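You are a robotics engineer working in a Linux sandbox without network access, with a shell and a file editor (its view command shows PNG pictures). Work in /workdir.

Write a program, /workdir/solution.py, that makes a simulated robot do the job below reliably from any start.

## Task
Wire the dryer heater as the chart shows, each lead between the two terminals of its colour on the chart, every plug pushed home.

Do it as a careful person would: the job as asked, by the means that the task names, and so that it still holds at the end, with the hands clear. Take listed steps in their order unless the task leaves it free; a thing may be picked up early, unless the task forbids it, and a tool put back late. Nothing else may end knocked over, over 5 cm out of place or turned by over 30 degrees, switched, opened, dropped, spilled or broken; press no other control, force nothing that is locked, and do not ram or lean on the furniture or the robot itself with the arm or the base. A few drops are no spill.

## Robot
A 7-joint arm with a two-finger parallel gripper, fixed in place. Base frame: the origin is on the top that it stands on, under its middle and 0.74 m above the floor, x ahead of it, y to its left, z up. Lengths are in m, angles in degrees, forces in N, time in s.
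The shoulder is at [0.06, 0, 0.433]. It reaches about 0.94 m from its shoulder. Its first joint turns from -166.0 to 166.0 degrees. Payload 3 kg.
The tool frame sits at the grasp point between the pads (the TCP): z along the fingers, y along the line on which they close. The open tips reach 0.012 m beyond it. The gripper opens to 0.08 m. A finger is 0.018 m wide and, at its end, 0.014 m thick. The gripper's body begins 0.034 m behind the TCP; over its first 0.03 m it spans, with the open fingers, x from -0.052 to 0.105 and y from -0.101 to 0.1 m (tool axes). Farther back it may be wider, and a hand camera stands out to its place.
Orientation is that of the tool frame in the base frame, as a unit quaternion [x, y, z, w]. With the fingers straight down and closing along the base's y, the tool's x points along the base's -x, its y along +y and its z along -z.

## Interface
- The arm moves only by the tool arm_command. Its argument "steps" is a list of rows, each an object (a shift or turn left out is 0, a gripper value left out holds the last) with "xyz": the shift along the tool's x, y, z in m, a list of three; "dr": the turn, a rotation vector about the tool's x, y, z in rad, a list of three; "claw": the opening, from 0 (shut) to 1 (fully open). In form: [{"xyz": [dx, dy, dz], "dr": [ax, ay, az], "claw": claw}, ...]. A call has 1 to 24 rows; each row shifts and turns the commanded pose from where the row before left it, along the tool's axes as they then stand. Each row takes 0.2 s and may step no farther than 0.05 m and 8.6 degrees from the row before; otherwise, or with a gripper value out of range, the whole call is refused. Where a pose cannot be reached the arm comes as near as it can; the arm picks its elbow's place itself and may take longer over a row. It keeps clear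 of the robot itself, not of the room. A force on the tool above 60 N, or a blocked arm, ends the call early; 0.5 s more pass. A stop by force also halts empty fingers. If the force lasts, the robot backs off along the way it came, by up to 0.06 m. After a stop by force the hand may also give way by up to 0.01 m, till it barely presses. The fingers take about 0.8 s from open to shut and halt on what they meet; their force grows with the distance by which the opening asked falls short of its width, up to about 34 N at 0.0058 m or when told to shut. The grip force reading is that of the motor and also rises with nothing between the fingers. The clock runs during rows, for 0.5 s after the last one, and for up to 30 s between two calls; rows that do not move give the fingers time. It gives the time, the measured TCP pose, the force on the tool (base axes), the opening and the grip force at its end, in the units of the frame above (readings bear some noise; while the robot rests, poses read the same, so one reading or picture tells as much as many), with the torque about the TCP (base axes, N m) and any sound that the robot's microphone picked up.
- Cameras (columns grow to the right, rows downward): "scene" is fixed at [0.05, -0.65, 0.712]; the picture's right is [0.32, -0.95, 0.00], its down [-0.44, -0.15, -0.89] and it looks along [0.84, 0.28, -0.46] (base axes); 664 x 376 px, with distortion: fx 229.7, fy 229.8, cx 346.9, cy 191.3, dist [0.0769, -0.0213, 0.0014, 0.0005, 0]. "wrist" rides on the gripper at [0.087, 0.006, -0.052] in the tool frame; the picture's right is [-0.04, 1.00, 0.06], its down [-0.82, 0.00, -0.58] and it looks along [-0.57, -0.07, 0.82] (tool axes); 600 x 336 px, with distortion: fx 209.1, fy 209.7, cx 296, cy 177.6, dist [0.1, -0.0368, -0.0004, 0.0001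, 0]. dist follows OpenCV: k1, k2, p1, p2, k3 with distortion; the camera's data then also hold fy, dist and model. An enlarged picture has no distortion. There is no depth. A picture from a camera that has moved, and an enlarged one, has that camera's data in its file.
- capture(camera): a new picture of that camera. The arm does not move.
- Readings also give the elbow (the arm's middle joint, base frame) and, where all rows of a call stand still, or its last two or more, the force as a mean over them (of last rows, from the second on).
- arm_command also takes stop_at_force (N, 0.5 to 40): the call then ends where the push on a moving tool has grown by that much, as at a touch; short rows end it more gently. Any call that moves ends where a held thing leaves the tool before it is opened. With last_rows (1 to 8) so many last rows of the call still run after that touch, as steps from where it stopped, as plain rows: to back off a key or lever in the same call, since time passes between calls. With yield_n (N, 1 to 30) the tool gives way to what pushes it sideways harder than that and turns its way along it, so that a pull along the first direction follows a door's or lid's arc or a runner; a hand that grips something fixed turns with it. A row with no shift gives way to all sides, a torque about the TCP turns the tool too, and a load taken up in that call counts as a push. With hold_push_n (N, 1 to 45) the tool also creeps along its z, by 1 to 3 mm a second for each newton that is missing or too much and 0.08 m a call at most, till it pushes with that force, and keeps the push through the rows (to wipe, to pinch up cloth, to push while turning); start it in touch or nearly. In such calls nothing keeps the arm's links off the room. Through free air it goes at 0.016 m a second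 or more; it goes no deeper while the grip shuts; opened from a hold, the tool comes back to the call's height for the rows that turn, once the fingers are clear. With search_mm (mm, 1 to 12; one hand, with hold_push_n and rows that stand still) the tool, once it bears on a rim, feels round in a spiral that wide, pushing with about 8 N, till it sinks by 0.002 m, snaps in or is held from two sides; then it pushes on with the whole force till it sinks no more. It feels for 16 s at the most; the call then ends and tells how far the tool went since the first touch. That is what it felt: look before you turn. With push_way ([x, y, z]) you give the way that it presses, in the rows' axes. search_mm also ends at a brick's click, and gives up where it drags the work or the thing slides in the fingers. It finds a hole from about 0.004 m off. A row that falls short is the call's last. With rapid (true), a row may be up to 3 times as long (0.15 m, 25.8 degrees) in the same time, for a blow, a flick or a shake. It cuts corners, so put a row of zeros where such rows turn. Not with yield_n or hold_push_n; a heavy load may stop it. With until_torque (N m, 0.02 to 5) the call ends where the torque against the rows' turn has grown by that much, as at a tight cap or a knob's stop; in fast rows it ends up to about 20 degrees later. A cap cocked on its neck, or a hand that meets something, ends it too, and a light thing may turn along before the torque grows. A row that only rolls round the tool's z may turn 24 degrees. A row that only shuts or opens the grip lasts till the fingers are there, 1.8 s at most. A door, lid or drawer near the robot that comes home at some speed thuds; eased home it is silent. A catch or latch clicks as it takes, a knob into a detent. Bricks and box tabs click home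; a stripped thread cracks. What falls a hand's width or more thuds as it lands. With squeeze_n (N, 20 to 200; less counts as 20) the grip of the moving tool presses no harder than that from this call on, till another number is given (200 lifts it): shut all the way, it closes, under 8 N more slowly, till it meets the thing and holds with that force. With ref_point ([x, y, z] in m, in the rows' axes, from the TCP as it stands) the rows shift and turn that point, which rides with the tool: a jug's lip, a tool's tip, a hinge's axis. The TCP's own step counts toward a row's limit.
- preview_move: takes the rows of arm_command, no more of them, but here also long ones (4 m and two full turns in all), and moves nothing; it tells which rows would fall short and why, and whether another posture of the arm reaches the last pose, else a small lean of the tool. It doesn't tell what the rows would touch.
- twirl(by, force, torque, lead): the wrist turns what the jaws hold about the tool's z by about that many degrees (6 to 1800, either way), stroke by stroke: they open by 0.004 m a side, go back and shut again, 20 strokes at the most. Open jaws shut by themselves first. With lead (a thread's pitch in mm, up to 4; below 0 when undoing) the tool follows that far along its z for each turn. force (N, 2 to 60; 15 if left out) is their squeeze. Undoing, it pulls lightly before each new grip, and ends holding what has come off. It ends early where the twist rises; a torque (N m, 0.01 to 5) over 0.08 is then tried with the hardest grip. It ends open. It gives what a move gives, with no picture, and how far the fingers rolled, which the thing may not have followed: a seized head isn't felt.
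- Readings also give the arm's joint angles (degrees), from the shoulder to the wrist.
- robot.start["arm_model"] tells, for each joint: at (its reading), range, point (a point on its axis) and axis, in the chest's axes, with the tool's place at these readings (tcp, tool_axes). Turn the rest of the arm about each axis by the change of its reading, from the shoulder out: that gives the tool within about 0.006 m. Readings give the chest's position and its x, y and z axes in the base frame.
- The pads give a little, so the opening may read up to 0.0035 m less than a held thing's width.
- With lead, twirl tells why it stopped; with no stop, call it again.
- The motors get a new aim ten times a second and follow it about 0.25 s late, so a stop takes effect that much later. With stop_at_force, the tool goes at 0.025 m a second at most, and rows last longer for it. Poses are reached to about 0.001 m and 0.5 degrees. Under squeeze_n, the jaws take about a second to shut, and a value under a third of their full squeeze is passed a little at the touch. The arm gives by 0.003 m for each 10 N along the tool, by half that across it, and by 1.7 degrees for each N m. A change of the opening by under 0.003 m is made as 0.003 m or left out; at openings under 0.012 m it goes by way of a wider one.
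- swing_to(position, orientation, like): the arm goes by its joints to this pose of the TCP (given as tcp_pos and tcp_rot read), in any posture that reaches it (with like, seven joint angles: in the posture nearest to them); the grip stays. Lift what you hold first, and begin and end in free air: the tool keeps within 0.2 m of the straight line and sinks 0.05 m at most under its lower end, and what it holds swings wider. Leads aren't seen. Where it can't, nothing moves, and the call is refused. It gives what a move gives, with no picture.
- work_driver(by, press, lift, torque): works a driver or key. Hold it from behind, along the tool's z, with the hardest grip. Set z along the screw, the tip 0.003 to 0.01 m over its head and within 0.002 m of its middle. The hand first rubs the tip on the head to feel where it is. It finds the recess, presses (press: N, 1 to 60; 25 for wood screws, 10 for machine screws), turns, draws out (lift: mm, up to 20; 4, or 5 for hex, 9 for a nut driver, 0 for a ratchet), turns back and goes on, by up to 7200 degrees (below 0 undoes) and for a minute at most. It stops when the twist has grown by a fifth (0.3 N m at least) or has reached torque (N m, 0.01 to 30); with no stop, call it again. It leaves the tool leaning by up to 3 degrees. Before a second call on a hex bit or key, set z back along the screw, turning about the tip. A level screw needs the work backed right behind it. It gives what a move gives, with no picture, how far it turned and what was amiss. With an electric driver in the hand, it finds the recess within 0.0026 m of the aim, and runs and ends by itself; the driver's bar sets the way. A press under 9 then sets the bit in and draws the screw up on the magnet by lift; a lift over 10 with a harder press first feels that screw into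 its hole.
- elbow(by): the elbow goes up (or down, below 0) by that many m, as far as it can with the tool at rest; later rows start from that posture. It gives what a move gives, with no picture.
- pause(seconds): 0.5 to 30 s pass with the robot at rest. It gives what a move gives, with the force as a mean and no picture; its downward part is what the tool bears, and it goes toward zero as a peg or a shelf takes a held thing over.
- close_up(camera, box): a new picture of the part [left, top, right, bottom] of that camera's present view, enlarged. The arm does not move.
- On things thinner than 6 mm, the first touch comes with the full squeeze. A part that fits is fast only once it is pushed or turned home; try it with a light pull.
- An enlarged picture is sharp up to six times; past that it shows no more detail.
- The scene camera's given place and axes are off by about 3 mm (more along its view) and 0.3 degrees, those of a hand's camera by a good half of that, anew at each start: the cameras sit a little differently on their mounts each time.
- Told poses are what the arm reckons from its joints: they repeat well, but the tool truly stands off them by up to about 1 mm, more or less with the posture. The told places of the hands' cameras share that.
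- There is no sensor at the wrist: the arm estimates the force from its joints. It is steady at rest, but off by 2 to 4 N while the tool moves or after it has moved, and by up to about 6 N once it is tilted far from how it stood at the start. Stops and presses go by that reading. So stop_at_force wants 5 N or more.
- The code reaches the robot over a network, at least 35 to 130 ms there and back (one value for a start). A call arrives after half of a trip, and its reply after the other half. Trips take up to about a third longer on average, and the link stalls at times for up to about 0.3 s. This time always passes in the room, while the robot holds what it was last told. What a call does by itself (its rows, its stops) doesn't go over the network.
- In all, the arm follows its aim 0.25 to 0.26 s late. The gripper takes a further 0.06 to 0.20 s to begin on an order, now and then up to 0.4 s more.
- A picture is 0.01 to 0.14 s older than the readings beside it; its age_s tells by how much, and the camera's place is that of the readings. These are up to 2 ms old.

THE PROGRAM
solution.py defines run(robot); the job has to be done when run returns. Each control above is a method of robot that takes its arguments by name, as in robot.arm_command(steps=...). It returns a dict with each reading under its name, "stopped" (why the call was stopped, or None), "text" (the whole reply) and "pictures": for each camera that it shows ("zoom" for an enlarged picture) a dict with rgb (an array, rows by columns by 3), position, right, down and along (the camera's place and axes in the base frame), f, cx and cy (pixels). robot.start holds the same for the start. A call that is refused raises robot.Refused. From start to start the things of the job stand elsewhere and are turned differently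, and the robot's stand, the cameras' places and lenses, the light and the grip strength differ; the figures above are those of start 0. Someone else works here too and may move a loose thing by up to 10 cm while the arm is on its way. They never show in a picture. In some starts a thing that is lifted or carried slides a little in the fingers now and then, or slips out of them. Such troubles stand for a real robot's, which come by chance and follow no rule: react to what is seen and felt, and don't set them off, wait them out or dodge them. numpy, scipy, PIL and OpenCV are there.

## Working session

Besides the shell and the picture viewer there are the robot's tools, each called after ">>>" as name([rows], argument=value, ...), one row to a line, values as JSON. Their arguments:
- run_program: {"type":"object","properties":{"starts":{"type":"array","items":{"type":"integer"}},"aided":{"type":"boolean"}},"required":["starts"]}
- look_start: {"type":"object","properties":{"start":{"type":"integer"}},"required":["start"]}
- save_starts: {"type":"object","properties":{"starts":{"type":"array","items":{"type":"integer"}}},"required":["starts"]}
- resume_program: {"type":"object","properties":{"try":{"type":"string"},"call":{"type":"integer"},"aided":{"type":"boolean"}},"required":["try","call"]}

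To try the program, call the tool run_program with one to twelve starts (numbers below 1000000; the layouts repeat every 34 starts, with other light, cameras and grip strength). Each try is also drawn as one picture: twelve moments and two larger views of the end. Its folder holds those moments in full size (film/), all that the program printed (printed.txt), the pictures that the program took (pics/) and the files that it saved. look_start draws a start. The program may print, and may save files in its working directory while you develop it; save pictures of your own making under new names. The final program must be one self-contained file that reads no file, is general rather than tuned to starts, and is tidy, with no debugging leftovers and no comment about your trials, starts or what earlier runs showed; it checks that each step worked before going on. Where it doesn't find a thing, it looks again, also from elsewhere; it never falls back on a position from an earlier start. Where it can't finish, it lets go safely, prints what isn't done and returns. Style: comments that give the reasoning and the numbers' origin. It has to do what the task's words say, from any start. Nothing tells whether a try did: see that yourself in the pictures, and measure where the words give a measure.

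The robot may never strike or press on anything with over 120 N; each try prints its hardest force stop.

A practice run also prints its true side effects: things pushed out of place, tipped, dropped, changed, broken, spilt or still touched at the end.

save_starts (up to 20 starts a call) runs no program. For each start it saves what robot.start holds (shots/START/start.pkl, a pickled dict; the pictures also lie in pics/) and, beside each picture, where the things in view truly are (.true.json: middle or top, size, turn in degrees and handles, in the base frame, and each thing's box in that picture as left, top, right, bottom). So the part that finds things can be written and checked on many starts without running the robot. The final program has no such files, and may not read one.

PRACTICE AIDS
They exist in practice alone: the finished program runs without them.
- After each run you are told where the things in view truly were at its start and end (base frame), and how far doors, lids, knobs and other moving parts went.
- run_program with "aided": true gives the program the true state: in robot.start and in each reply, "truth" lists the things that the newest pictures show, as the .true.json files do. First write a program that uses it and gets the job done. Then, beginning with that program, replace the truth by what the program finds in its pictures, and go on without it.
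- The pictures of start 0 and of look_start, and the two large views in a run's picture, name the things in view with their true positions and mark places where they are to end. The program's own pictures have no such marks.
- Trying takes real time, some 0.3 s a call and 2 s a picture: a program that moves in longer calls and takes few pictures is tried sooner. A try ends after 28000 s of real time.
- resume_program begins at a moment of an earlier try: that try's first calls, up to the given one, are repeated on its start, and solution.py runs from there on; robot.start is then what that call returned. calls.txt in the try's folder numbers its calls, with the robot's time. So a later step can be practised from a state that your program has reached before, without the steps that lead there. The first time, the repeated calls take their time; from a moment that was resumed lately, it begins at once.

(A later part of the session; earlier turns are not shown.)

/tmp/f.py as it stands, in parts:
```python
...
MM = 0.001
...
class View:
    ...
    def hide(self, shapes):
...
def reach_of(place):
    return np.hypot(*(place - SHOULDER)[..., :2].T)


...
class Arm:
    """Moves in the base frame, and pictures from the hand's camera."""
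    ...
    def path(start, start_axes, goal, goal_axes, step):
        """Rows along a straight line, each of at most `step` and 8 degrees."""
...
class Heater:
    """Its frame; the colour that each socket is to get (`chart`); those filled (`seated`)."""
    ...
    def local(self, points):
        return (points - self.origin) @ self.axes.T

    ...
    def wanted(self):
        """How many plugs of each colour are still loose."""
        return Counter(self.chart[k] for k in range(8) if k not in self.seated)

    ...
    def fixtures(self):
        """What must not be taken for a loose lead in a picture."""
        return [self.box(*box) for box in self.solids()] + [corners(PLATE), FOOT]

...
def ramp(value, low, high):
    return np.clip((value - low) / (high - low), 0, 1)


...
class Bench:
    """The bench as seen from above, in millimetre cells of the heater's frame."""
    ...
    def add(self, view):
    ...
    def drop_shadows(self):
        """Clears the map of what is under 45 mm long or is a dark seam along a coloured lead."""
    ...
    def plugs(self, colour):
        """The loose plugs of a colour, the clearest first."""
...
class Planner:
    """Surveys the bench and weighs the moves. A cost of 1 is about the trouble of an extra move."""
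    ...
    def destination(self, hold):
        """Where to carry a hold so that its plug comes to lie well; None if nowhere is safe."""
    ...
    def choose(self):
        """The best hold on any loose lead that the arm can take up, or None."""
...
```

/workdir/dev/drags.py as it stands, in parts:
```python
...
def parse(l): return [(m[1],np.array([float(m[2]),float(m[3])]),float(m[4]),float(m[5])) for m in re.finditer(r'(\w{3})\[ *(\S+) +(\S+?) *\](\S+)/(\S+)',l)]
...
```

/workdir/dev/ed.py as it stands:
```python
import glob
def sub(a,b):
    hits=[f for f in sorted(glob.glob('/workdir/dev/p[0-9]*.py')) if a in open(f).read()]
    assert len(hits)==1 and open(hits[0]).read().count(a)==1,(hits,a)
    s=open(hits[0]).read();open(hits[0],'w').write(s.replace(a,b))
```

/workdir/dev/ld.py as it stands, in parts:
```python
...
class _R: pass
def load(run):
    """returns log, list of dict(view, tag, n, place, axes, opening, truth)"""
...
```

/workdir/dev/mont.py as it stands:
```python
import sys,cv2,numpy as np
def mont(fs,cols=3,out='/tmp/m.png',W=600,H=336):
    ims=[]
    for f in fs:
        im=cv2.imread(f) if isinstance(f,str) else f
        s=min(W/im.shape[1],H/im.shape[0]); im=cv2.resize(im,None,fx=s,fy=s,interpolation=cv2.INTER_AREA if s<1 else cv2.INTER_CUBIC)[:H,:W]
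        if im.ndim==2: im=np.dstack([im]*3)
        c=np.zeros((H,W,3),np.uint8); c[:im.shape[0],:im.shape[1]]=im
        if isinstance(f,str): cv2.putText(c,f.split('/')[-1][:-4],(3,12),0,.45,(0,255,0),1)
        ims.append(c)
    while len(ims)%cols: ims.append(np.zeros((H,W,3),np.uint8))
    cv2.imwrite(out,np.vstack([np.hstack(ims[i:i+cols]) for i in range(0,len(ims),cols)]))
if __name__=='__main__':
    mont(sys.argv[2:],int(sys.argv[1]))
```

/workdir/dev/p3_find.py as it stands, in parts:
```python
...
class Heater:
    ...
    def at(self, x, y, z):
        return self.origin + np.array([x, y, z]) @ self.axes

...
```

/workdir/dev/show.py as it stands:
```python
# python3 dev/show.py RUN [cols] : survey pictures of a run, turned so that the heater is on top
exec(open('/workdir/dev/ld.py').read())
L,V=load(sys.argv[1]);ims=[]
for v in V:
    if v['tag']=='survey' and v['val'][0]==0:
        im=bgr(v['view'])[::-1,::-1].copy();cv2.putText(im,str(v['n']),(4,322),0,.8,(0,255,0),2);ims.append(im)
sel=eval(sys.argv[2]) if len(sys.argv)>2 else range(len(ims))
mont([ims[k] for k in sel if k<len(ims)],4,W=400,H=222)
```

>>> run_program(starts=[291,312,205,326,327,328,330,332,335,338,339,343])

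```text
start 291: the program ran to its end; ended at 800 s after 557 calls; force stops 0; side effects: none; picture: runs/052_start291/film.png
truly, at the start (base frame, m): yellow lead middle [0.111, -0.247, 0.002]; yellow plug middle [0.166, -0.161, 0.005], turned -49.0 degrees; yellow plug middle [0.203, -0.204, 0.005], turned -49.0 degrees; black lead middle [0.221, -0.402, 0.004]; black plug middle [0.287, -0.325, 0.005], turned -57.0 degrees; black plug middle [0.32, -0.372, 0.006], turned -60.0 degrees; red lead middle [0.3, -0.378, 0.002]; red plug middle [0.374, -0.308, 0.005], turned -62.0 degrees; red plug middle [0.4, -0.357, 0.005], turned -63.0 degrees; blue lead middle [0.55, -0.47, 0.002]; blue plug middle [0.541, -0.369, 0.005], turned -11.0 degrees; blue plug middle [0.596, -0.379, 0.005], turned -11.0 degrees; wiring chart middle [0.623, -0.132, 0.137], turned -52.0 degrees
truly, at the end (base frame, m): yellow lead middle [0.38, -0.344, 0.03]; yellow plug middle [0.481, -0.322, 0.043], turned -38.0 degrees; yellow plug middle [0.376, -0.24, 0.042], turned -37.0 degrees; black lead middle [0.349, -0.222, 0.089]; black plug middle [0.283, -0.168, 0.043], turned -38.0 degrees; black plug middle [0.415, -0.271, 0.043], turned -38.0 degrees; red lead middle [0.271, -0.278, 0.023]; red plug middle [0.31, -0.189, 0.042], turned -38.0 degrees; red plug middle [0.349, -0.219, 0.042], turned -38.0 degrees; blue lead middle [0.416, -0.392, 0.023]; blue plug middle [0.442, -0.292, 0.042], turned -38.0 degrees; blue plug middle [0.508, -0.343, 0.042], turned -38.0 degrees; wiring chart middle [0.623, -0.132, 0.137], turned -52.0 degrees
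All eight plugs are home.
rounds 9
real 930 cpu 53

start 312: the program ran to its end; ended at 720 s after 531 calls; force stops 0; side effects: none; picture: runs/052_start312/film.png
truly, at the start (base frame, m): yellow lead middle [0.222, -0.1, -0.002]; yellow plug middle [0.217, 0.002, 0.001], turned -13.0 degrees; yellow plug middle [0.271, -0.011, 0.001], turned -13.0 degrees; black lead middle [0.422, -0.011, -0.002]; black plug middle [0.339, 0.048, 0.001], turned 39.0 degrees; black plug middle [0.383, 0.083, 0.001], turned 38.0 degrees; red lead middle [0.484, -0.059, -0.001]; red plug middle [0.475, 0.042, 0.001], turned -8.0 degrees; red plug middle [0.53, 0.032, 0.001], turned -13.0 degrees; blue lead middle [0.666, -0.015, -0.002]; blue plug middle [0.648, 0.085, 0.001], turned -6.0 degrees; blue plug middle [0.704, 0.08, 0.001], turned -6.0 degrees; wiring chart middle [0.329, 0.354, 0.131], turned 12.0 degrees
truly, at the end (base frame, m): yellow lead middle [0.518, 0.065, 0.026]; yellow plug middle [0.566, 0.156, 0.039], turned 12.0 degrees; yellow plug middle [0.434, 0.127, 0.039], turned 13.0 degrees; black lead middle [0.403, 0.119, 0.085]; black plug middle [0.317, 0.101, 0.039], turned 13.0 degrees; black plug middle [0.483, 0.138, 0.039], turned 12.0 degrees; red lead middle [0.395, 0.021, 0.019]; red plug middle [0.35, 0.109, 0.039], turned 12.0 degrees; red plug middle [0.399, 0.119, 0.039], turned 12.0 degrees; blue lead middle [0.578, 0.061, 0.019]; blue plug middle [0.517, 0.145, 0.039], turned 12.0 degrees; blue plug middle [0.6, 0.163, 0.039], turned 12.0 degrees; wiring chart middle [0.329, 0.354, 0.131], turned 12.0 degrees
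All eight plugs are home.
rounds 8
real 812 cpu 39

start 205: the program ran to its end; ended at 1087 s after 717 calls; force stops 0; side effects: none; picture: runs/052_start205/film.png
truly, at the start (base frame, m): yellow lead middle [0.336, -0.263, 0.0]; yellow plug middle [0.339, -0.161, 0.004], turned -17.0 degrees; yellow plug middle [0.392, -0.177, 0.004], turned -17.0 degrees; black lead middle [0.38, -0.134, 0.006]; black plug middle [0.385, -0.033, 0.004], turned -18.0 degrees; black plug middle [0.438, -0.051, 0.004], turned -18.0 degrees; red lead middle [0.46, -0.165, 0.001]; red plug middle [0.492, -0.068, 0.004], turned -34.0 degrees; red plug middle [0.538, -0.099, 0.004], turned -34.0 degrees; blue lead middle [0.776, -0.103, 0.001]; blue plug middle [0.731, -0.011, 0.004], turned 10.0 degrees; blue plug middle [0.786, 0.0, 0.004], turned 10.0 degrees
truly, at the end (base frame, m): yellow lead middle [0.514, -0.11, 0.03]; yellow plug middle [0.59, -0.043, 0.042], turned -8.0 degrees; yellow plug middle [0.456, -0.023, 0.042], turned -8.0 degrees; black lead middle [0.406, -0.105, 0.025]; black plug middle [0.337, -0.005, 0.042], turned -8.0 degrees; black plug middle [0.505, -0.03, 0.042], turned -9.0 degrees; red lead middle [0.378, -0.101, 0.023]; red plug middle [0.421, -0.017, 0.042], turned -9.0 degrees; red plug middle [0.371, -0.01, 0.042], turned -8.0 degrees; blue lead middle [0.568, -0.136, 0.022]; blue plug middle [0.54, -0.035, 0.042], turned -8.0 degrees; blue plug middle [0.625, -0.048, 0.042], turned -9.0 degrees; wiring chart middle [0.596, 0.222, 0.142], turned -20.0 degrees
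All eight plugs are home.
rounds 13
real 1027 cpu 82

start 326: the program ran to its end; ended at 885 s after 603 calls; force stops 0; side effects: none; picture: runs/052_start326/film.png
truly, at the start (base frame, m): yellow lead middle [0.35, 0.07, -0.005]; yellow plug middle [0.315, 0.166, -0.002], turned 4.0 degrees; yellow plug middle [0.371, 0.17, -0.002], turned 4.0 degrees; black lead middle [0.464, 0.118, -0.005]; black plug middle [0.445, 0.218, -0.002], turned -5.0 degrees; black plug middle [0.501, 0.213, -0.002], turned -5.0 degrees; red lead middle [0.63, 0.07, -0.005]; red plug middle [0.583, 0.16, -0.002], turned 12.0 degrees; red plug middle [0.637, 0.171, -0.002], turned 12.0 degrees; blue lead middle [0.683, 0.165, -0.005]; blue plug middle [0.652, 0.262, -0.002], turned 2.0 degrees; blue plug middle [0.708, 0.264, -0.002], turned 2.0 degrees; wiring chart middle [0.506, 0.544, 0.134], turned 2.0 degrees
truly, at the end (base frame, m): yellow lead middle [0.566, 0.189, 0.024]; yellow plug middle [0.615, 0.278, 0.036], turned 10.0 degrees; yellow plug middle [0.485, 0.254, 0.035], turned 12.0 degrees; black lead middle [0.467, 0.161, 0.015]; black plug middle [0.369, 0.231, 0.035], turned 11.0 degrees; black plug middle [0.533, 0.263, 0.035], turned 11.0 degrees; red lead middle [0.444, 0.149, 0.017]; red plug middle [0.402, 0.238, 0.035], turned 11.0 degrees; red plug middle [0.451, 0.247, 0.035], turned 11.0 degrees; blue lead middle [0.625, 0.184, 0.016]; blue plug middle [0.567, 0.27, 0.035], turned 11.0 degrees; blue plug middle [0.649, 0.286, 0.035], turned 11.0 degrees; wiring chart middle [0.506, 0.544, 0.134], turned 2.0 degrees
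All eight plugs are home.
rounds 11
real 887 cpu 59

start 327: the program ran to its end; ended at 863 s after 642 calls; force stops 0; side effects: none; picture: runs/052_start327/film.png
truly, at the start (base frame, m): yellow lead middle [0.189, 0.13, -0.002]; yellow plug middle [0.189, 0.232, 0.001], turned -16.0 degrees; yellow plug middle [0.243, 0.217, 0.001], turned -16.0 degrees; black lead middle [0.378, 0.026, -0.002]; black plug middle [0.368, 0.128, 0.001], turned -10.0 degrees; black plug middle [0.423, 0.118, 0.001], turned -10.0 degrees; red lead middle [0.52, 0.049, -0.002]; red plug middle [0.46, 0.132, 0.001], turned 20.0 degrees; red plug middle [0.513, 0.151, 0.001], turned 20.0 degrees; blue lead middle [0.746, 0.201, -0.002]; blue plug middle [0.72, 0.3, 0.001], turned -1.0 degrees; blue plug middle [0.776, 0.299, 0.001], turned -1.0 degrees
truly, at the end (base frame, m): yellow lead middle [0.552, 0.174, 0.03]; yellow plug middle [0.462, 0.231, 0.039], turned -165.0 degrees; yellow plug middle [0.595, 0.264, 0.039], turned -166.0 degrees; black lead middle [0.449, 0.136, 0.021]; black plug middle [0.344, 0.201, 0.039], turned 14.0 degrees; black plug middle [0.511, 0.243, 0.039], turned 14.0 degrees; red lead middle [0.433, 0.125, 0.019]; red plug middle [0.378, 0.209, 0.039], turned 14.0 degrees; red plug middle [0.428, 0.222, 0.039], turned 14.0 degrees; blue lead middle [0.611, 0.17, 0.02]; blue plug middle [0.546, 0.252, 0.039], turned 14.0 degrees; blue plug middle [0.63, 0.273, 0.039], turned 14.0 degrees; wiring chart middle [0.394, 0.473, 0.128], turned 20.0 degrees
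All eight plugs are home.
rounds 11
real 870 cpu 67

start 328: the program ran to its end; ended at 782 s after 512 calls; force stops 0; side effects: none; picture: runs/052_start328/film.png
truly, at the start (base frame, m): yellow lead middle [0.356, 0.223, -0.005]; yellow plug middle [0.257, 0.244, -0.002], turned 62.0 degrees; yellow plug middle [0.283, 0.294, -0.002], turned 62.0 degrees; black lead middle [0.335, 0.324, -0.003]; black plug middle [0.238, 0.357, -0.002], turned 57.0 degrees; black plug middle [0.27, 0.402, -0.001], turned 53.0 degrees; red lead middle [0.345, 0.382, -0.005]; red plug middle [0.284, 0.464, -0.002], turned 21.0 degrees; red plug middle [0.336, 0.482, -0.002], turned 21.0 degrees; blue lead middle [0.443, 0.517, -0.005]; blue plug middle [0.352, 0.563, -0.002], turned 47.0 degrees; blue plug middle [0.39, 0.604, -0.002], turned 47.0 degrees; wiring chart middle [0.132, 0.699, 0.122], turned 54.0 degrees
truly, at the end (base frame, m): yellow lead middle [0.346, 0.464, 0.024]; yellow plug middle [0.319, 0.561, 0.035], turned 54.0 degrees; yellow plug middle [0.243, 0.454, 0.035], turned 55.0 degrees; black lead middle [0.296, 0.375, 0.015]; black plug middle [0.176, 0.358, 0.035], turned 55.0 degrees; black plug middle [0.271, 0.493, 0.035], turned 54.0 degrees; red lead middle [0.288, 0.354, 0.017]; red plug middle [0.196, 0.386, 0.035], turned 55.0 degrees; red plug middle [0.224, 0.426, 0.035], turned 55.0 degrees; blue lead middle [0.392, 0.5, 0.016]; blue plug middle [0.291, 0.521, 0.035], turned 55.0 degrees; blue plug middle [0.338, 0.589, 0.035], turned 55.0 degrees; wiring chart middle [0.132, 0.699, 0.122], turned 54.0 degrees
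All eight plugs are home.
rounds 11
real 788 cpu 46

start 330: the program ran to its end; ended at 2003 s after 1449 calls; force stops 0; side effects: none; picture: runs/052_start330/film.png
truly, at the start (base frame, m): yellow lead middle [0.537, 0.537, -0.005]; yellow plug middle [0.598, 0.456, -0.001], turned -159.0 degrees; yellow plug middle [0.545, 0.436, -0.001], turned -159.0 degrees; black lead middle [0.382, 0.452, -0.005]; black plug middle [0.417, 0.357, -0.001], turned -176.0 degrees; black plug middle [0.361, 0.353, -0.001], turned -176.0 degrees; red lead middle [0.198, 0.383, -0.005]; red plug middle [0.289, 0.337, -0.001], turned -133.0 degrees; red plug middle [0.251, 0.296, -0.001], turned -133.0 degrees; blue lead middle [0.132, 0.271, -0.005]; blue plug middle [0.22, 0.219, -0.001], turned -137.0 degrees; blue plug middle [0.179, 0.18, -0.001], turned -137.0 degrees; wiring chart middle [0.614, 0.101, 0.136], turned -136.0 degrees
truly, at the end (base frame, m): yellow lead middle [0.318, 0.325, 0.022]; yellow plug middle [0.308, 0.224, 0.035], turned -146.0 degrees; yellow plug middle [0.418, 0.298, 0.035], turned -146.0 degrees; black lead middle [0.397, 0.39, 0.015]; black plug middle [0.515, 0.363, 0.035], turned -146.0 degrees; black plug middle [0.377, 0.27, 0.035], turned -146.0 degrees; red lead middle [0.418, 0.407, 0.02]; red plug middle [0.446, 0.317, 0.035], turned -146.0 degrees; red plug middle [0.487, 0.344, 0.035], turned -146.0 degrees; blue lead middle [0.276, 0.301, 0.031]; blue plug middle [0.279, 0.204, 0.036], turned -146.0 degrees; blue plug middle [0.349, 0.251, 0.035], turned -146.0 degrees; wiring chart middle [0.614, 0.101, 0.136], turned -136.0 degrees
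All eight plugs are home.
rounds 31
real 1698 cpu 72

start 332: the program ran to its end; ended at 818 s after 570 calls; force stops 0; side effects: none; picture: runs/052_start332/film.png
truly, at the start (base frame, m): yellow lead middle [0.054, -0.392, -0.007]; yellow plug middle [0.066, -0.29, -0.003], turned -22.0 degrees; yellow plug middle [0.118, -0.311, -0.003], turned -22.0 degrees; black lead middle [0.188, -0.387, -0.007]; black plug middle [0.248, -0.303, -0.003], turned -52.0 degrees; black plug middle [0.283, -0.347, -0.003], turned -52.0 degrees; red lead middle [0.253, -0.452, -0.007]; red plug middle [0.344, -0.405, -0.003], turned -79.0 degrees; red plug middle [0.355, -0.46, -0.003], turned -79.0 degrees; blue lead middle [0.467, -0.602, -0.007]; blue plug middle [0.487, -0.501, -0.003], turned -27.0 degrees; blue plug middle [0.537, -0.526, -0.003], turned -27.0 degrees
truly, at the end (base frame, m): yellow lead middle [0.285, -0.424, 0.024]; yellow plug middle [0.389, -0.423, 0.036], turned -49.0 degrees; yellow plug middle [0.296, -0.318, 0.036], turned -48.0 degrees; black lead middle [0.206, -0.347, 0.013]; black plug middle [0.213, -0.224, 0.036], turned -48.0 degrees; black plug middle [0.33, -0.357, 0.036], turned -49.0 degrees; red lead middle [0.172, -0.292, 0.024]; red plug middle [0.272, -0.29, 0.036], turned 131.0 degrees; red plug middle [0.237, -0.251, 0.036], turned -52.0 degrees; blue lead middle [0.312, -0.48, 0.015]; blue plug middle [0.354, -0.384, 0.036], turned -48.0 degrees; blue plug middle [0.413, -0.45, 0.036], turned -49.0 degrees; wiring chart middle [0.469, -0.093, 0.125], turned -68.0 degrees
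All eight plugs are home.
rounds 10
real 796 cpu 47

start 335: the program ran to its end; ended at 892 s after 612 calls; force stops 0; side effects: none; picture: runs/052_start335/film.png
truly, at the start (base frame, m): yellow lead middle [0.263, 0.256, -0.004]; yellow plug middle [0.176, 0.309, -0.001], turned 43.0 degrees; yellow plug middle [0.216, 0.347, -0.001], turned 43.0 degrees; black lead middle [0.381, 0.317, -0.004]; black plug middle [0.299, 0.378, -0.001], turned 37.0 degrees; black plug middle [0.344, 0.412, -0.001], turned 37.0 degrees; red lead middle [0.44, 0.443, -0.004]; red plug middle [0.35, 0.492, -0.001], turned 46.0 degrees; red plug middle [0.389, 0.532, -0.001], turned 46.0 degrees; blue lead middle [0.525, 0.446, -0.004]; blue plug middle [0.479, 0.537, -0.001], turned 11.0 degrees; blue plug middle [0.534, 0.548, -0.001], turned 11.0 degrees
truly, at the end (base frame, m): yellow lead middle [0.377, 0.449, 0.021]; yellow plug middle [0.362, 0.549, 0.037], turned 49.0 degrees; yellow plug middle [0.272, 0.446, 0.037], turned 49.0 degrees; black lead middle [0.315, 0.361, 0.021]; black plug middle [0.192, 0.355, 0.037], turned 49.0 degrees; black plug middle [0.305, 0.484, 0.037], turned 49.0 degrees; red lead middle [0.298, 0.341, 0.018]; red plug middle [0.248, 0.42, 0.037], turned 48.0 degrees; red plug middle [0.215, 0.382, 0.037], turned 49.0 degrees; blue lead middle [0.428, 0.48, 0.017]; blue plug middle [0.328, 0.511, 0.037], turned 49.0 degrees; blue plug middle [0.385, 0.575, 0.037], turned 49.0 degrees; wiring chart middle [0.113, 0.689, 0.135], turned 32.0 degrees
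All eight plugs are home.
rounds 12
real 879 cpu 58

start 338: the program ran to its end; ended at 1238 s after 923 calls; force stops 0; side effects: none; picture: runs/052_start338/film.png
truly, at the start (base frame, m): yellow lead middle [0.402, 0.526, -0.006]; yellow plug middle [0.503, 0.533, -0.002], turned -102.0 degrees; yellow plug middle [0.491, 0.478, -0.002], turned -102.0 degrees; black lead middle [0.358, 0.534, -0.004]; black plug middle [0.407, 0.442, -0.002], turned -165.0 degrees; black plug middle [0.36, 0.436, -0.002], turned -161.0 degrees; red lead middle [0.262, 0.366, -0.006]; red plug middle [0.364, 0.356, -0.002], turned -112.0 degrees; red plug middle [0.343, 0.304, -0.002], turned -112.0 degrees; blue lead middle [0.165, 0.245, -0.006]; blue plug middle [0.266, 0.26, -0.002], turned -97.0 degrees; blue plug middle [0.259, 0.205, -0.002], turned -97.0 degrees
truly, at the end (base frame, m): yellow lead middle [0.33, 0.367, 0.027]; yellow plug middle [0.445, 0.369, 0.035], turned -128.0 degrees; yellow plug middle [0.362, 0.265, 0.035], turned -128.0 degrees; black lead middle [0.468, 0.418, 0.062]; black plug middle [0.414, 0.331, 0.034], turned -129.0 degrees; black plug middle [0.518, 0.461, 0.034], turned -126.0 degrees; red lead middle [0.413, 0.473, 0.017]; red plug middle [0.466, 0.396, 0.034], turned -129.0 degrees; red plug middle [0.496, 0.434, 0.035], turned -128.0 degrees; blue lead middle [0.291, 0.328, 0.014]; blue plug middle [0.393, 0.304, 0.034], turned -128.0 degrees; blue plug middle [0.341, 0.238, 0.034], turned -128.0 degrees
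All eight plugs are home.
rounds 19
real 1405 cpu 101

start 339: the program ran to its end; ended at 851 s after 620 calls; force stops 0; side effects: none; picture: runs/052_start339/film.png
truly, at the start (base frame, m): yellow lead middle [0.175, -0.253, -0.007]; yellow plug middle [0.185, -0.151, -0.004], turned -21.0 degrees; yellow plug middle [0.237, -0.172, -0.004], turned -21.0 degrees; black lead middle [0.337, -0.241, -0.007]; black plug middle [0.302, -0.144, -0.004], turned 4.0 degrees; black plug middle [0.358, -0.14, -0.004], turned 4.0 degrees; red lead middle [0.479, -0.255, -0.005]; red plug middle [0.482, -0.155, -0.004], turned -17.0 degrees; red plug middle [0.535, -0.171, -0.004], turned -17.0 degrees; blue lead middle [0.426, -0.332, -0.007]; blue plug middle [0.458, -0.234, -0.004], turned -34.0 degrees; blue plug middle [0.504, -0.265, -0.004], turned -34.0 degrees
truly, at the end (base frame, m): yellow lead middle [0.442, -0.204, 0.023]; yellow plug middle [0.527, -0.144, 0.034], turned -14.0 degrees; yellow plug middle [0.395, -0.11, 0.034], turned -14.0 degrees; black lead middle [0.339, -0.187, 0.014]; black plug middle [0.278, -0.08, 0.034], turned -14.0 degrees; black plug middle [0.444, -0.123, 0.034], turned -15.0 degrees; red lead middle [0.316, -0.181, 0.02]; red plug middle [0.361, -0.102, 0.034], turned -15.0 degrees; red plug middle [0.312, -0.089, 0.034], turned -14.0 degrees; blue lead middle [0.496, -0.235, 0.014]; blue plug middle [0.478, -0.132, 0.034], turned -14.0 degrees; blue plug middle [0.561, -0.153, 0.034], turned -14.0 degrees; wiring chart middle [0.599, 0.128, 0.127], turned -6.0 degrees
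All eight plugs are home.
rounds 11
real 803 cpu 48

start 343: the program ran to its end; ended at 1028 s after 716 calls; force stops 0; side effects: none; picture: runs/052_start343/film.png
truly, at the start (base frame, m): yellow lead middle [0.378, -0.053, 0.001]; yellow plug middle [0.336, 0.039, 0.004], turned 9.0 degrees; yellow plug middle [0.391, 0.048, 0.004], turned 9.0 degrees; black lead middle [0.493, -0.063, 0.001]; black plug middle [0.434, 0.02, 0.004], turned 19.0 degrees; black plug middle [0.487, 0.038, 0.004], turned 19.0 degrees; red lead middle [0.606, -0.088, 0.002]; red plug middle [0.585, 0.011, 0.004], turned -3.0 degrees; red plug middle [0.64, 0.007, 0.004], turned -4.0 degrees; blue lead middle [0.586, -0.009, 0.001]; blue plug middle [0.568, 0.091, 0.004], turned -6.0 degrees; blue plug middle [0.624, 0.085, 0.004], turned -6.0 degrees; wiring chart middle [0.602, 0.374, 0.138], turned -1.0 degrees
truly, at the end (base frame, m): yellow lead middle [0.568, 0.024, 0.036]; yellow plug middle [0.618, 0.109, 0.04], turned 8.0 degrees; yellow plug middle [0.489, 0.09, 0.04], turned 9.0 degrees; black lead middle [0.464, 0.01, 0.028]; black plug middle [0.537, 0.097, 0.04], turned 8.0 degrees; black plug middle [0.374, 0.072, 0.04], turned 9.0 degrees; red lead middle [0.438, -0.001, 0.03]; red plug middle [0.407, 0.077, 0.04], turned 8.0 degrees; red plug middle [0.456, 0.084, 0.04], turned 9.0 degrees; blue lead middle [0.625, 0.015, 0.021]; blue plug middle [0.57, 0.102, 0.04], turned 9.0 degrees; blue plug middle [0.652, 0.114, 0.04], turned 9.0 degrees; wiring chart middle [0.602, 0.374, 0.138], turned -1.0 degrees
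All eight plugs are home.
rounds 14
real 1110 cpu 58
```

```bash
cd /workdir; dev/line <<'EOF'
291 481 -322 376 -240 283 -168 415 -271 310 -189 349 -219 442 -292 508 -343
312 566 156 434 127 317 101 483 138 350 109 399 119 517 145 600 163
205 590 -43 456 -23 337 -5 505 -30 421 -17 371 -10 540 -35 625 -48
326 615 278 485 254 369 231 533 263 402 238 451 247 567 270 649 286
327 462 231 595 264 344 201 511 243 378 209 428 222 546 252 630 273
328 319 561 243 454 176 358 271 493 196 386 224 426 291 521 338 589
330 308 224 418 298 515 363 377 270 446 317 487 344 279 204 349 251
332 389 -423 296 -318 213 -224 330 -357 272 -290 237 -251 354 -384 413 -450
335 362 549 272 446 192 355 305 484 248 420 215 382 328 511 385 575
338 445 369 362 265 414 331 518 461 466 396 496 434 393 304 341 238
339 527 -144 395 -110 278 -80 444 -123 361 -102 312 -89 478 -132 561 -153
343 618 109 489 90 537 97 374 72 407 77 456 84 570 102 652 114
EOF
dev/ty runs/052_* | cut -c1-170 | sed 's/stopped in row.*changed by/STOP/'
```

```text
291 8 0.3 | 312 8 0.6 | 205 8 0.5 | 326 8 1.3 | 327 8 0.6 | 328 8 0.5 | 330 8 0.4 | 332 8 0.6 | 335 8 0.6 | 338 8 0.4 | 339 8 0.5 | 343 8 0.6 | == 052_start205
== 052_start291
 @160 red [15 -72] c1.21 cl0.40 THIRD 0.64 z5.2 y-17 p-0.0 0.68 T-0.9 -6.0 G9.9 ENTER 2 [-0 6.2 -0.3] PUSH 13.8 26N snap SNAG 0 S |
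== 052_start312
 @248 red [-3 -108] s-10 c2.59 cl1.00 THIRD 0.62 z5.2 y-20 p-0.7 0.66 B -10 0 0.5 T-1.4 -6.6 G10.4 ENTER 2 [-0.5 9.3 -0.5] PUSH 13.9 11N snap SNAG 0 S |
== 052_start326
 @104 black [-25 -58] s10 l10 c-2.74 z5.3 y-31 p0.0 0.83 B 20 10 0.0 T-1.8 -7.1 G9.9 ENTER 5 [0 2 0] SEARCH [0.6 2.4 -0.2] it sank and LAY [-17 -150] -80 S |
== 052_start327
 @269 yellow [-293 -78] d117 s140 l12 c4.21 C FAILED S S |
== 052_start328
== 052_start330
 @637 blue [178 -167] d117 c-0.80 C B 0 0 1.4 FAILED S |
 @699 blue [133 -151] d97 c-0.60 C B 0 0 1.55 FAILED S |
 @760 blue [169 -179] d117 c-0.17 C B 0 0 0.68 T29.8 -7.8 G0.0 FAILED S |
 @852 blue [159 -160] d117 s-20 c0.25 C B -20 0 3.29 FAILED S |
== 052_start332
== 052_start335
== 052_start338
 @340 black [-77 -204] d57 c-0.89 C B 0 0 0.27 T23.5 -8.1 G2.5 LAY [164 -142] -29 HELD BACK STOP S |
 @378 black [42 -200] c-1.95 THIRD 0.23 z28.9 y-138 p-20.4 0.23 FAILED S |
 @415 black [42 -200] s10 c-1.20 THIRD 0.15 z-2.1 y-151 p-19.9 0.23 FAILED S |
 @452 black [28 -111] d97 s180 c-1.21 C B 180 0 0.0 T38.5 -9.1 G2.2 LAY [127 -136] 22 HELD BACK STOP S |
 @491 black [45 -172] s-30 c-2.04 cl0.10 THIRD 0.22 z0.1 y-152 p-33.8 0.22 FAILED S S |
 @531 black [45 -172] s10 c-0.95 THIRD 0.16 z-13.8 y-157 p-29.1 0.25 FAILED S S |
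 @569 black [37 -92] d77 s180 c-0.76 cl0.12 C B 180 0 0.0 T39.1 -8.5 G1.7 LAY [120 -175] 55 HELD BACK STOP S S |
 @613 black [47 -147] d57 c0.15 cl1.23 C T3.3 -2.3 G0.0 FAILED S |
 @640 black [57 -160] d67 c0.35 cl1.49 C B 0 0 0.36 T3.6 2.0 T3.4 1.8 FAILED S |
 @665 black [31 -106] s-20 c-0.54 cl2.00 THIRD 0.61 z5.7 y22 p-0.2 0.87 T-0.6 -6.3 G9.8 ENTER 1 [-0.1 4.1 -0.1] PUSH 12.8 24N snap SNAG 0 SNAG 0.1 S |
 @725 yellow [-189 -68] s-20 l10 c4.07 z5.2 y24 p-0.2 0.87 B -20 10 0.0 T-1 -6.2 G9.8 VIA 52 ENTER 4 [-0.3 6.2 -0.4] PUSH 11.7 55N set() PRESS 0.0022 PUSH -8.0 43N snap S
 @805 yellow [21 -101] d87 c-1.15 C T-0.5 -2.1 G2.5 LAY [-95 -172] 87 !834 thud S |
 CHECK snap g1:0.0 0.00 . . . . . . . . S END None 19 |
== 052_start339
== 052_start343
 @557 red [-74 -157] d140 s20 c0.90 cl0.10 GUESS C B 20 0 0.0 T-0.8 -6.4 G3.0 LAY [-116 -156] 179 S |
```

```bash
cd /workdir; dev/tx runs/052_start330 | cut -c1-150 | sed 's/stopped in row.*changed by/STOP/'; python3 dev/show.py 052_start330 "[8,9,10,11,12,14,17,20,24,27,29,30]"
```

```text
== 052_start330 bla1/17 bla5/17 red3/19 red2/16 yel4/20
 @301 yellow [-162 -96] d37 s160 l-20 c-1.12 CORD 0 0 0.79 B 160 -20 0.0 T-0.5 -6.1 G2.9 LAY [-142 -162] -95 S | yel7/16
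 @391 blue [196 -152] d97 s-20 c2.81 CORD 1 -4 0.79 B -20 0 0.0 T-0.8 -2.4 G3.2 LAY [57 -254] -33 S |
 @443 blue [82 -186] d37 s180 c2.11 CORD 0 -2 0.73 B 180 0 0.0 T-0.9 -4.5 G2.9 LAY [-191 -186] 177 S | blu8/15
 @541 blue [189 -138] d127 s-20 l12 c-0.69 CORD 0 -4 0.81 B -20 12 0.0 T-1.1 -2.7 G2.9 LAY [137 -143] -99 S |
 @603 blue [177 -63] d47 s180 l-35 c0.07 cl0.55 CORD 1 4 0.71 B 180 -35 0.0 T-0.8 -10.4 G3.2 LAY [228 -215] 110 S |
 @637 blue [178 -167] d117 c-0.80 CORD 0 40 0.77 B 0 0 1.4 FAILED S |
 @652 blue [214 -148] d67 s20 l12 c-0.44 CORD 0 22 0.82 B 20 12 0.0 T19.6 -8.0 G3.2 LAY [152 -163] -72 S |
 @699 blue [133 -151] d97 c-0.60 CORD 2 44 0.61 B 0 0 1.55 FAILED S |
 @713 blue [169 -136] d57 s-20 c-0.37 CORD 0 30 0.72 B -20 0 0.0 T26.7 -8.9 G2.9 LAY [211 -221] -73 S |
 @760 blue [169 -179] d117 c-0.17 CORD 0 32 0.5 B 0 0 0.68 T29.8 -7.8 G0.0 FAILED S |
 @804 blue [236 -160] d37 s40 l12 c0.53 CORD 0 4 0.82 B 40 12 0.0 T-1.2 -10.8 G3.2 LAY [269 -217] -75 S |
 @852 blue [159 -160] d117 s-20 c0.25 CORD 0 40 0.86 B -20 0 3.29 FAILED S |
 @867 blue [159 -160] d117 c1.16 cl0.28 CORD 0 42 0.84 B 0 0 1.95 T39.2 -8.4 G2.9 LAY [70 -132] -31 S |
 @904 blue [203 -129] d57 s20 l12 c0.47 CORD 0 6 0.81 B 20 12 0.0 T3.8 -7.8 G3.2 LAY [215 -223] -81 S |
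 @950 blue [199 -150] d77 s20 l12 c2.16 CORD 0 20 0.81 B 20 12 0.0 T18.3 -7.3 G3.2 LAY [171 -152] -70 S |
 @996 blue [183 -124] d67 s-20 c1.44 CORD 0 28 0.74 B -20 0 0.0 T24.4 -9.2 G3.2 LAY [195 -188] -90 S |
 @1043 blue [173 -152] d117 c0.84 CORD 0 38 0.81 B 0 0 0.93 T35.1 -8.5 G2.9 LAY [116 -145] -40 S |
 @1081 blue [160 -121] d87 c1.29 cl0.03 CORD 0 18 0.78 3 T13.8 -9.8 G2.9 LAY [213 -181] -84 S |
 @1131 blue [207 -118] d67 s40 l12 c2.72 CORD 0 18 0.81 B 40 12 0.0 T15.6 -8.0 G3.2 LAY [195 -191] -100 S |
 @1180 blue [217 -147] d67 s40 l12 c3.36 CORD 0 8 0.81 B 40 12 0.0 T5.9 -7.7 G3.2 LAY [149 -166] -124 S |
 @1226 blue [208 -194] s160 l10 c1.11 z5.4 y-144 p-0.7 0.75 B 160 10 0.0 T-1 -6.4 G10.4 LAY [240 -198] 3 SHORT SHORT SHORT SHORT S |
 @1269 blue [238 -200] s150 l10 c1.49 z5 y-141 p0.5 0.82 B 150 10 0.0 T-1 -6.0 G10.1 LAY [210 -188] 2 S |
 @1316 blue [194 -168] d37 s140 c1.96 CORD 0 2 0.82 B 140 0 0.0 T-1 -8.6 G2.9 LAY [41 -187] -72 S | blu6/17
 CHECK snap . . . . . . . . S END None 31 |
```

View /tmp/m.png

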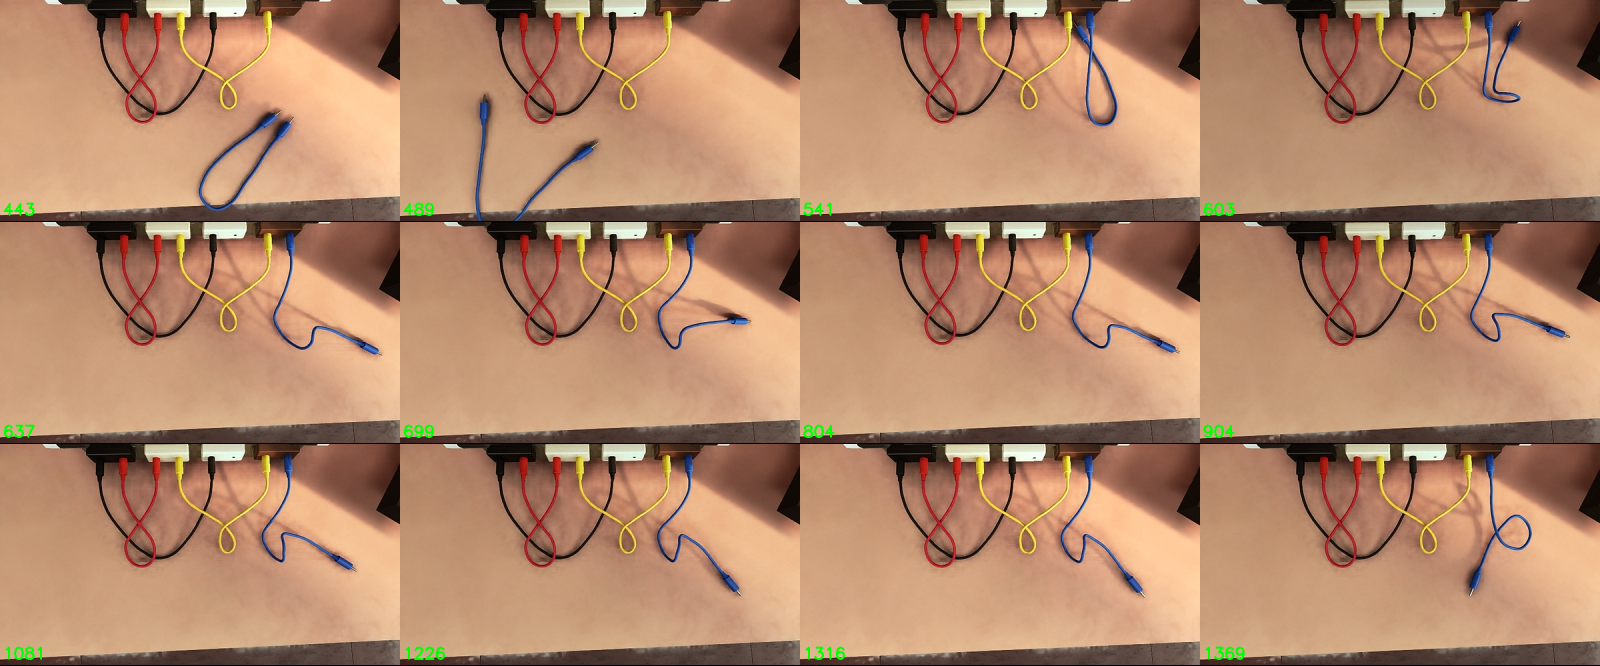

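```bash
cd /workdir/dev; python3 - <<'EOF'
from ed import sub
sub('''        least_y = min(max(self.bench.front + (0.07 if anchored else 0.14), -0.2), -0.08)
''','''        least_y = min(max(self.bench.front + (0.07 if anchored else 0.14), -0.2), -0.08)
        # Places from which this plug had to be moved before are shunned, for a hand's width around.
        left = np.reshape([hold.plug.middle for hold in self.moves(plug.colour)], (-1, 3))
''')
sub('''                    + 2 * abs(x - goal_x) * (not anchored)
''','''                    + 0.4 * ramp(np.linalg.norm(heater.at(x, y, 0) - left, axis=1), 0.2, 0.1).sum()
                    + 2 * abs(x - goal_x) * (not anchored)
''')
sub('''    def spots(self, plug):
''','''    def moves(self, colour):
        """The holds by which this lead was to be laid anew so far."""
        return [hold for hold in self.tried if hold.plug.colour == colour and not hold.direct]

    def spots(self, plug):
''')
sub('''            moves = sum(hold.plug.colour == plug.colour and not hold.direct for hold in self.tried)
''','''            moves = self.moves(plug.colour)
''')
sub('''                laid += 0.5 * sum(hold.plug.colour == plug.colour and not hold.plug.score
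                                  for hold in self.tried)
''','''                laid += 0.5 * sum(not hold.plug.score for hold in moves)
''')
sub('''laid + 0.15 * moves
''','''laid + 0.15 * len(moves)
''')
EOF
sed -n 1,75p p3_find.py; grep SURVEY ../runs/052_start330/dbg.txt | sed -n 8,32p | cut -c8-40 | tr '\n' ';'
```

```text
# ---------------------------------------------------------------- the heater

HOVER = 0.125       # TCP height over the bench at which the fingers clear the heater's lid
SURVEY = 0.305      # the same from which the camera takes in all the leads
CARRY = 0.08        # the same for the blocks and the plugs in them


class Heater:
    """Its frame; the colour that each socket is to get (`chart`); those filled (`seated`)."""

    def __init__(self, origin, yaw, scale=1.0):
        self.origin, self.yaw, self.scale = np.asarray(origin, float), yaw, scale
        self.inward = heading(yaw)
        self.right = np.cross(self.inward, UP)
        self.axes = np.array([self.right, self.inward, UP])
        self.level = self.origin[2]
        self.chart, self.seated = [], set()

    def at(self, x, y, z):
        return self.origin + np.array([x, y, z]) @ self.axes

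    def local(self, points):
        return (points - self.origin) @ self.axes.T

    def box(self, *spans):
        return self.origin + corners(spans) @ self.axes

    def socket(self, index):
        return self.at(SOCKET_X[index] * self.scale, 0, SOCKET_Z * self.scale)

    def over(self, place, height=HOVER):
        return np.array([place[0], place[1], self.level + height])

    def open_sockets(self, colour):
        return [k for k in range(8) if self.chart[k] == colour and k not in self.seated]

    def wanted(self):
        """How many plugs of each colour are still loose."""
        return Counter(self.chart[k] for k in range(8) if k not in self.seated)

    def anchor(self, colour):
        """Where the cord leaves the plug that is already in, if one is."""
        for index in self.seated:
            if self.chart[index] == colour:
                return self.socket(index) - self.inward * (BARREL + BOOT) * self.scale
        return None

    def solids(self):
        """Boxes in the heater's frame: the row of blocks, the body, the seated plugs."""
        boxes = [[(-0.158, 0.158), (0, 0.02), (0.027, 0.056)],
                 [(-0.17, 0.17), (0.02, 0.095), (0, HEATER_TOP + MM)]]
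        boxes += [[(SOCKET_X[k] - 0.007, SOCKET_X[k] + 0.007), (-BARREL - BOOT, 0),
                   (SOCKET_Z - 0.006, SOCKET_Z + 0.006)] for k in self.seated]
        return np.array(boxes) * self.scale

    def fixtures(self):
        """What must not be taken for a loose lead in a picture."""
        return [self.box(*box) for box in self.solids()] + [corners(PLATE), FOOT]

    def room(self, place, axes):
        """The hand's least distance from the heater, the chart behind it and the robot's plate."""
        hand = place + HAND @ axes.T
        local = self.local(hand)
        # The hand comes from above, so it cannot get under anything either.
        gaps = [box_gap(local, [x, y, (-1, z[1])]) for x, y, z in self.solids()]
        return min(*gaps, 0.085 - local[:, 1].max(), box_gap(hand, [*PLATE[:2], (-1, 1)]))


def lid_cues(rgb):
    """Brightness and yellowness, as logarithms, so that light and colour cast only shift them."""
    log = np.log(smooth(rgb, 0.6) + 12)
    return log[..., 0] + log[..., 1], log[..., 1] - log[..., 2]


blu[184. -56.]8/1.00 blu[240. -52;blu[ 112. -164.]-52/1.00 blu[ 134;blu[-176. -144.]2/1.00 blu[ -22. ;blu[142. -20.]26/0.79 blu[138. -1;blu[200. -22.]-34/1.00 blu[315. -;blu[ 274. -178.]-118/1.00 blu[ 28;blu[ 274. -178.]-118/1.00 blu[ 28;blu[ 226. -132.]-88/0.97 blu[ 231;blu[ 226. -132.]-88/0.94 blu[ 240;blu[ 270. -190.]-118/1.00 blu[ 27;blu[ 270. -176.]-118/1.00 blu[205;blu[ 252. -168.]-118/1.00 blu[ 26;blu[ 252. -168.]-118/1.00 blu[ 26;blu[ 256. -152.]-112/1.00 blu[171;blu[ 258. -200.]-130/1.00 blu[ 26;blu[ 250. -118.]-88/1.00 blu[ 264;blu[ 268. -166.]-118/1.00 blu[ 27;blu[ 234. -166.]-124/1.00 blu[ 26;blu[ 272. -136.]-106/1.00 blu[ 28;blu[ 270. -188.]-124/1.00 blu[214;blu[ 210. -196.]-142/1.00 blu[ 24;blu[ 240. -202.]-142/0.99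 blu[203;blu[ 216. -198.]-142/1.00 blu[ 25;blu[ 120. -190.]158/0.99 blu[ 114;front -0.29;
```

```bash
cd /workdir/dev; python3 - <<'EOF'
from ed import sub
sub('''        # Places from which this plug had to be moved before are shunned, for a hand's width around.
        left = np.reshape([hold.plug.middle for hold in self.moves(plug.colour)], (-1, 3))
''','''        # Two moves should do. Where a plug lay after more is shunned, for a hand's width around.
        left = np.reshape([hold.plug.middle for hold in self.moves(plug.colour)[2:]], (-1, 3))
''')
EOF
cat > /tmp/t.py <<'EOF'
import sys;sys.path.insert(0,'/workdir/dev')
from ld import *
import ld
L,V=load('052_start330')
r=ld._R();r.start=L[0]['reply'];arm=Arm(r);arm.shortfall=lambda poses:''
h=Heater(*V[-1]['K']['h']);h.chart=[0,1,1,2,0,3,2,3];P=Planner(arm,h);P.bench.front=-.29
for v in V:
    if v['tag']=='survey' and v['val'][0]==0 and 385<v['n']<1100:
        h.seated=set(v['val'][1]);b=Bench(h,-.29);b.add(v['view'].hide(h.fixtures()));P.bench=b;arm.joints=v['joints']
        P.plugs=b.plugs(3)[:h.wanted()[3]];b.drop_shadows()
        P.clearances=[ndimage.distance_transform_edt(~np.delete(b.leads,c,-1).any(-1))*MM for c in range(4)]
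        hold=P.choose();g=None if hold.direct else P.destination(hold)
        print(v['n'],(h.local(hold.plug.middle)[:2]/MM).round(),'reach %.2f'%reach_of(hold.plug.middle),'d%.0f'%(hold.distance/MM),hold.skew,'%.2f'%hold.cost,np.round(P.spots(hold.plug)[0],2)[:3],g and (h.local(g.point)[:2]/MM).round())
        P.tried.append(hold)
EOF
python3 /tmp/t.py
```

```text
391 [184. -56.] reach 0.27 d97 -20 2.81 [ 0.27  0.12 -0.15] [  56. -253.]
443 [ 112. -164.] reach 0.38 d37 180 2.11 [ 1.1   0.12 -0.15] [-191. -187.]
489 [-176. -144.] reach 0.64 d0 0 1.50 [ 0.58 -0.18 -0.15] None
541 [142. -20.] reach 0.30 d127 -20 -0.69 [ 0.86  0.   -0.19] [ 111. -136.]
603 [200. -22.] reach 0.25 d47 180 0.07 [ 0.72  0.27 -0.19] [ 230. -216.]
637 [ 274. -178.] reach 0.27 d117 0 -0.80 [ 0.07  0.28 -0.2 ] [ 124. -150.]
652 [ 274. -178.] reach 0.27 d67 20 -0.44 [ 0.47  0.28 -0.2 ] [ 152. -173.]
699 [ 226. -132.] reach 0.27 d97 0 -0.60 [ 1.02  0.28 -0.2 ] [ 208. -153.]
713 [ 226. -132.] reach 0.27 d57 -20 -0.37 [ 1.42  0.28 -0.2 ] [ 221. -222.]
760 [ 270. -190.] reach 0.28 d117 0 -0.17 [ 1.65  0.28 -0.2 ] [  99. -174.]
804 [ 270. -176.] reach 0.27 d37 40 0.53 [ 1.7   0.02 -0.2 ] [  40. -186.]
852 [ 252. -168.] reach 0.28 d117 -20 0.25 [ 1.67  0.02 -0.2 ] [ 104. -173.]
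867 [ 252. -168.] reach 0.28 d117 0 1.16 [ 1.67  0.02 -0.2 ] [ 104. -173.]
904 [ 256. -152.] reach 0.26 d57 20 0.47 [ 1.79  0.02 -0.2 ] [  55. -183.]
950 [ 258. -200.] reach 0.30 d77 20 2.16 [ 1.47  0.02 -0.2 ] [  68. -173.]
996 [ 250. -118.] reach 0.24 d67 -20 1.44 [ 2.29  0.02 -0.2 ] [  60. -177.]
1043 [ 268. -166.] reach 0.27 d117 0 0.84 [ 1.7   0.02 -0.2 ] [ 108. -177.]
1081 [ 234. -166.] reach 0.29 d87 0 1.29 [ 1.53  0.02 -0.2 ] [  73. -168.]
```

```bash
cd /workdir; dev/final; python3 -m pyflakes solution.py 2>&1 | head; grep -nE "dbg|keep\(|as e:|print\(|open\(|pickle|truth" solution.py; sed -n 1,62p solution.py; tail -22 solution.py; grep -niE "#.*(start |trial|run |earlier|tried)" solution.py
```

```text
1740 lines
python3.13: No module named pyflakes
1732:        print("All eight plugs are home.")
1735:        print(f"Stopped because {trouble}. Terminals still to be wired: {terminals}")
1740:        print(f"The hand is not clear of the work: {trouble}")
"""Wire the dryer heater: read the chart, then push each lead's two plugs into their sockets.

Everything is measured with the hand's camera, as the arm often stands in the scene camera's way.
Lengths are in metres (MM turns millimetres into them), angles in degrees, forces in newtons.
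"""
import itertools
from collections import Counter

import cv2
import numpy as np
from scipy import ndimage
from scipy.optimize import least_squares, minimize
from scipy.spatial.transform import Rotation

MM = 0.001
UP = np.array([0.0, 0.0, 1.0])

# The parts' shapes, as measured in enlarged pictures. Their size varies by some percent, so they
# are multiplied by a scale that is measured on the row of sockets.
# Heater frame: origin on the bench under the middle of that row, x from socket 1 to socket 8,
# y into the heater, z up.
BLOCK_X = np.array([-123.2, -41.1, 41.1, 123.2]) * MM
SOCKET_X = (BLOCK_X[:, None] + np.array([-16.85, 16.85]) * MM).ravel()
SOCKET_Z = 41.5 * MM
HEATER_TOP = 88 * MM
PLUG_RADIUS = 5.6 * MM
BARREL, PIN, BOOT = 24.5 * MM, 12.7 * MM, 10 * MM
CORD_RADIUS = 2 * MM
CORD = 0.29                 # a cord's least length


class Stuck(Exception):
    """The job cannot go on."""


# ---------------------------------------------------------------- geometry and pictures

def unit(v):
    v = np.asarray(v, float)
    return v / np.linalg.norm(v, axis=-1, keepdims=True)


def heading(yaw):
    return np.array([np.cos(np.radians(yaw)), np.sin(np.radians(yaw)), 0.0])


def yaw_of(v):
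    return float(np.degrees(np.arctan2(v[1], v[0])))


def wrap(angle):
    return (angle + 180) % 360 - 180


def tool_axes(yaw, lean=0.0):
    """The hand facing along `yaw`, its camera at the rear, the fingertips `lean` degrees ahead."""
    ahead, t = heading(yaw), np.radians(lean)
    z = ahead * np.sin(t) - UP * np.cos(t)
    x = -ahead * np.cos(t) - UP * np.sin(t)
    return np.column_stack([x, np.cross(z, x), z])


    def stand_clear(self):
        """Lets go of anything that is still held, and takes the hand up and away."""
        if self.arm.is_shut():
            self.let_go()
        else:
            self.withdraw(SURVEY)


def run(robot):
    arm, wiring = Arm(robot), None
    try:
        wiring = Wiring(arm, size_up(arm))
        wiring.wire()
        print("All eight plugs are home.")
    except (Stuck, robot.Refused) as trouble:
        terminals = [index + 1 for index in (wiring.unfinished() if wiring else range(8))]
        print(f"Stopped because {trouble}. Terminals still to be wired: {terminals}")
    try:
        if wiring:
            wiring.stand_clear()
    except (Stuck, robot.Refused) as trouble:
        print(f"The hand is not clear of the work: {trouble}")
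1172:            # A lead that still lies where it was tried before calls for another hold.
1457:        # these limits, so an early stop is tried again.
```

```bash
cd /workdir; python3 - <<'EOF'
import ast,re
src=open('solution.py').read();t=ast.parse(src)
words=re.findall(r'\w+',src)
for n in ast.walk(t):
    if isinstance(n,(ast.FunctionDef,ast.ClassDef)) and words.count(n.name)<2: print('unused def',n.name)
    if isinstance(n,ast.FunctionDef):
        st={m.id for m in ast.walk(n) if isinstance(m,ast.Name) and isinstance(m.ctx,ast.Store)}|{a.arg for a in n.args.args}
        ld={m.id for m in ast.walk(n) if isinstance(m,ast.Name) and isinstance(m.ctx,ast.Load)}
        if st-ld-{'_'}: print(n.name,st-ld-{'_'})
for n in t.body:
    if isinstance(n,ast.Assign):
        for m in ast.walk(n.targets[0]):
            if isinstance(m,ast.Name) and words.count(m.id)<2: print('unused const',m.id)
EOF
cp solution.py dev/final_candidate.py; md5sum solution.py
```

```text
refind_cord {'self'}
305750e5da42ed70dfc3ed6bc946e941  solution.py
```

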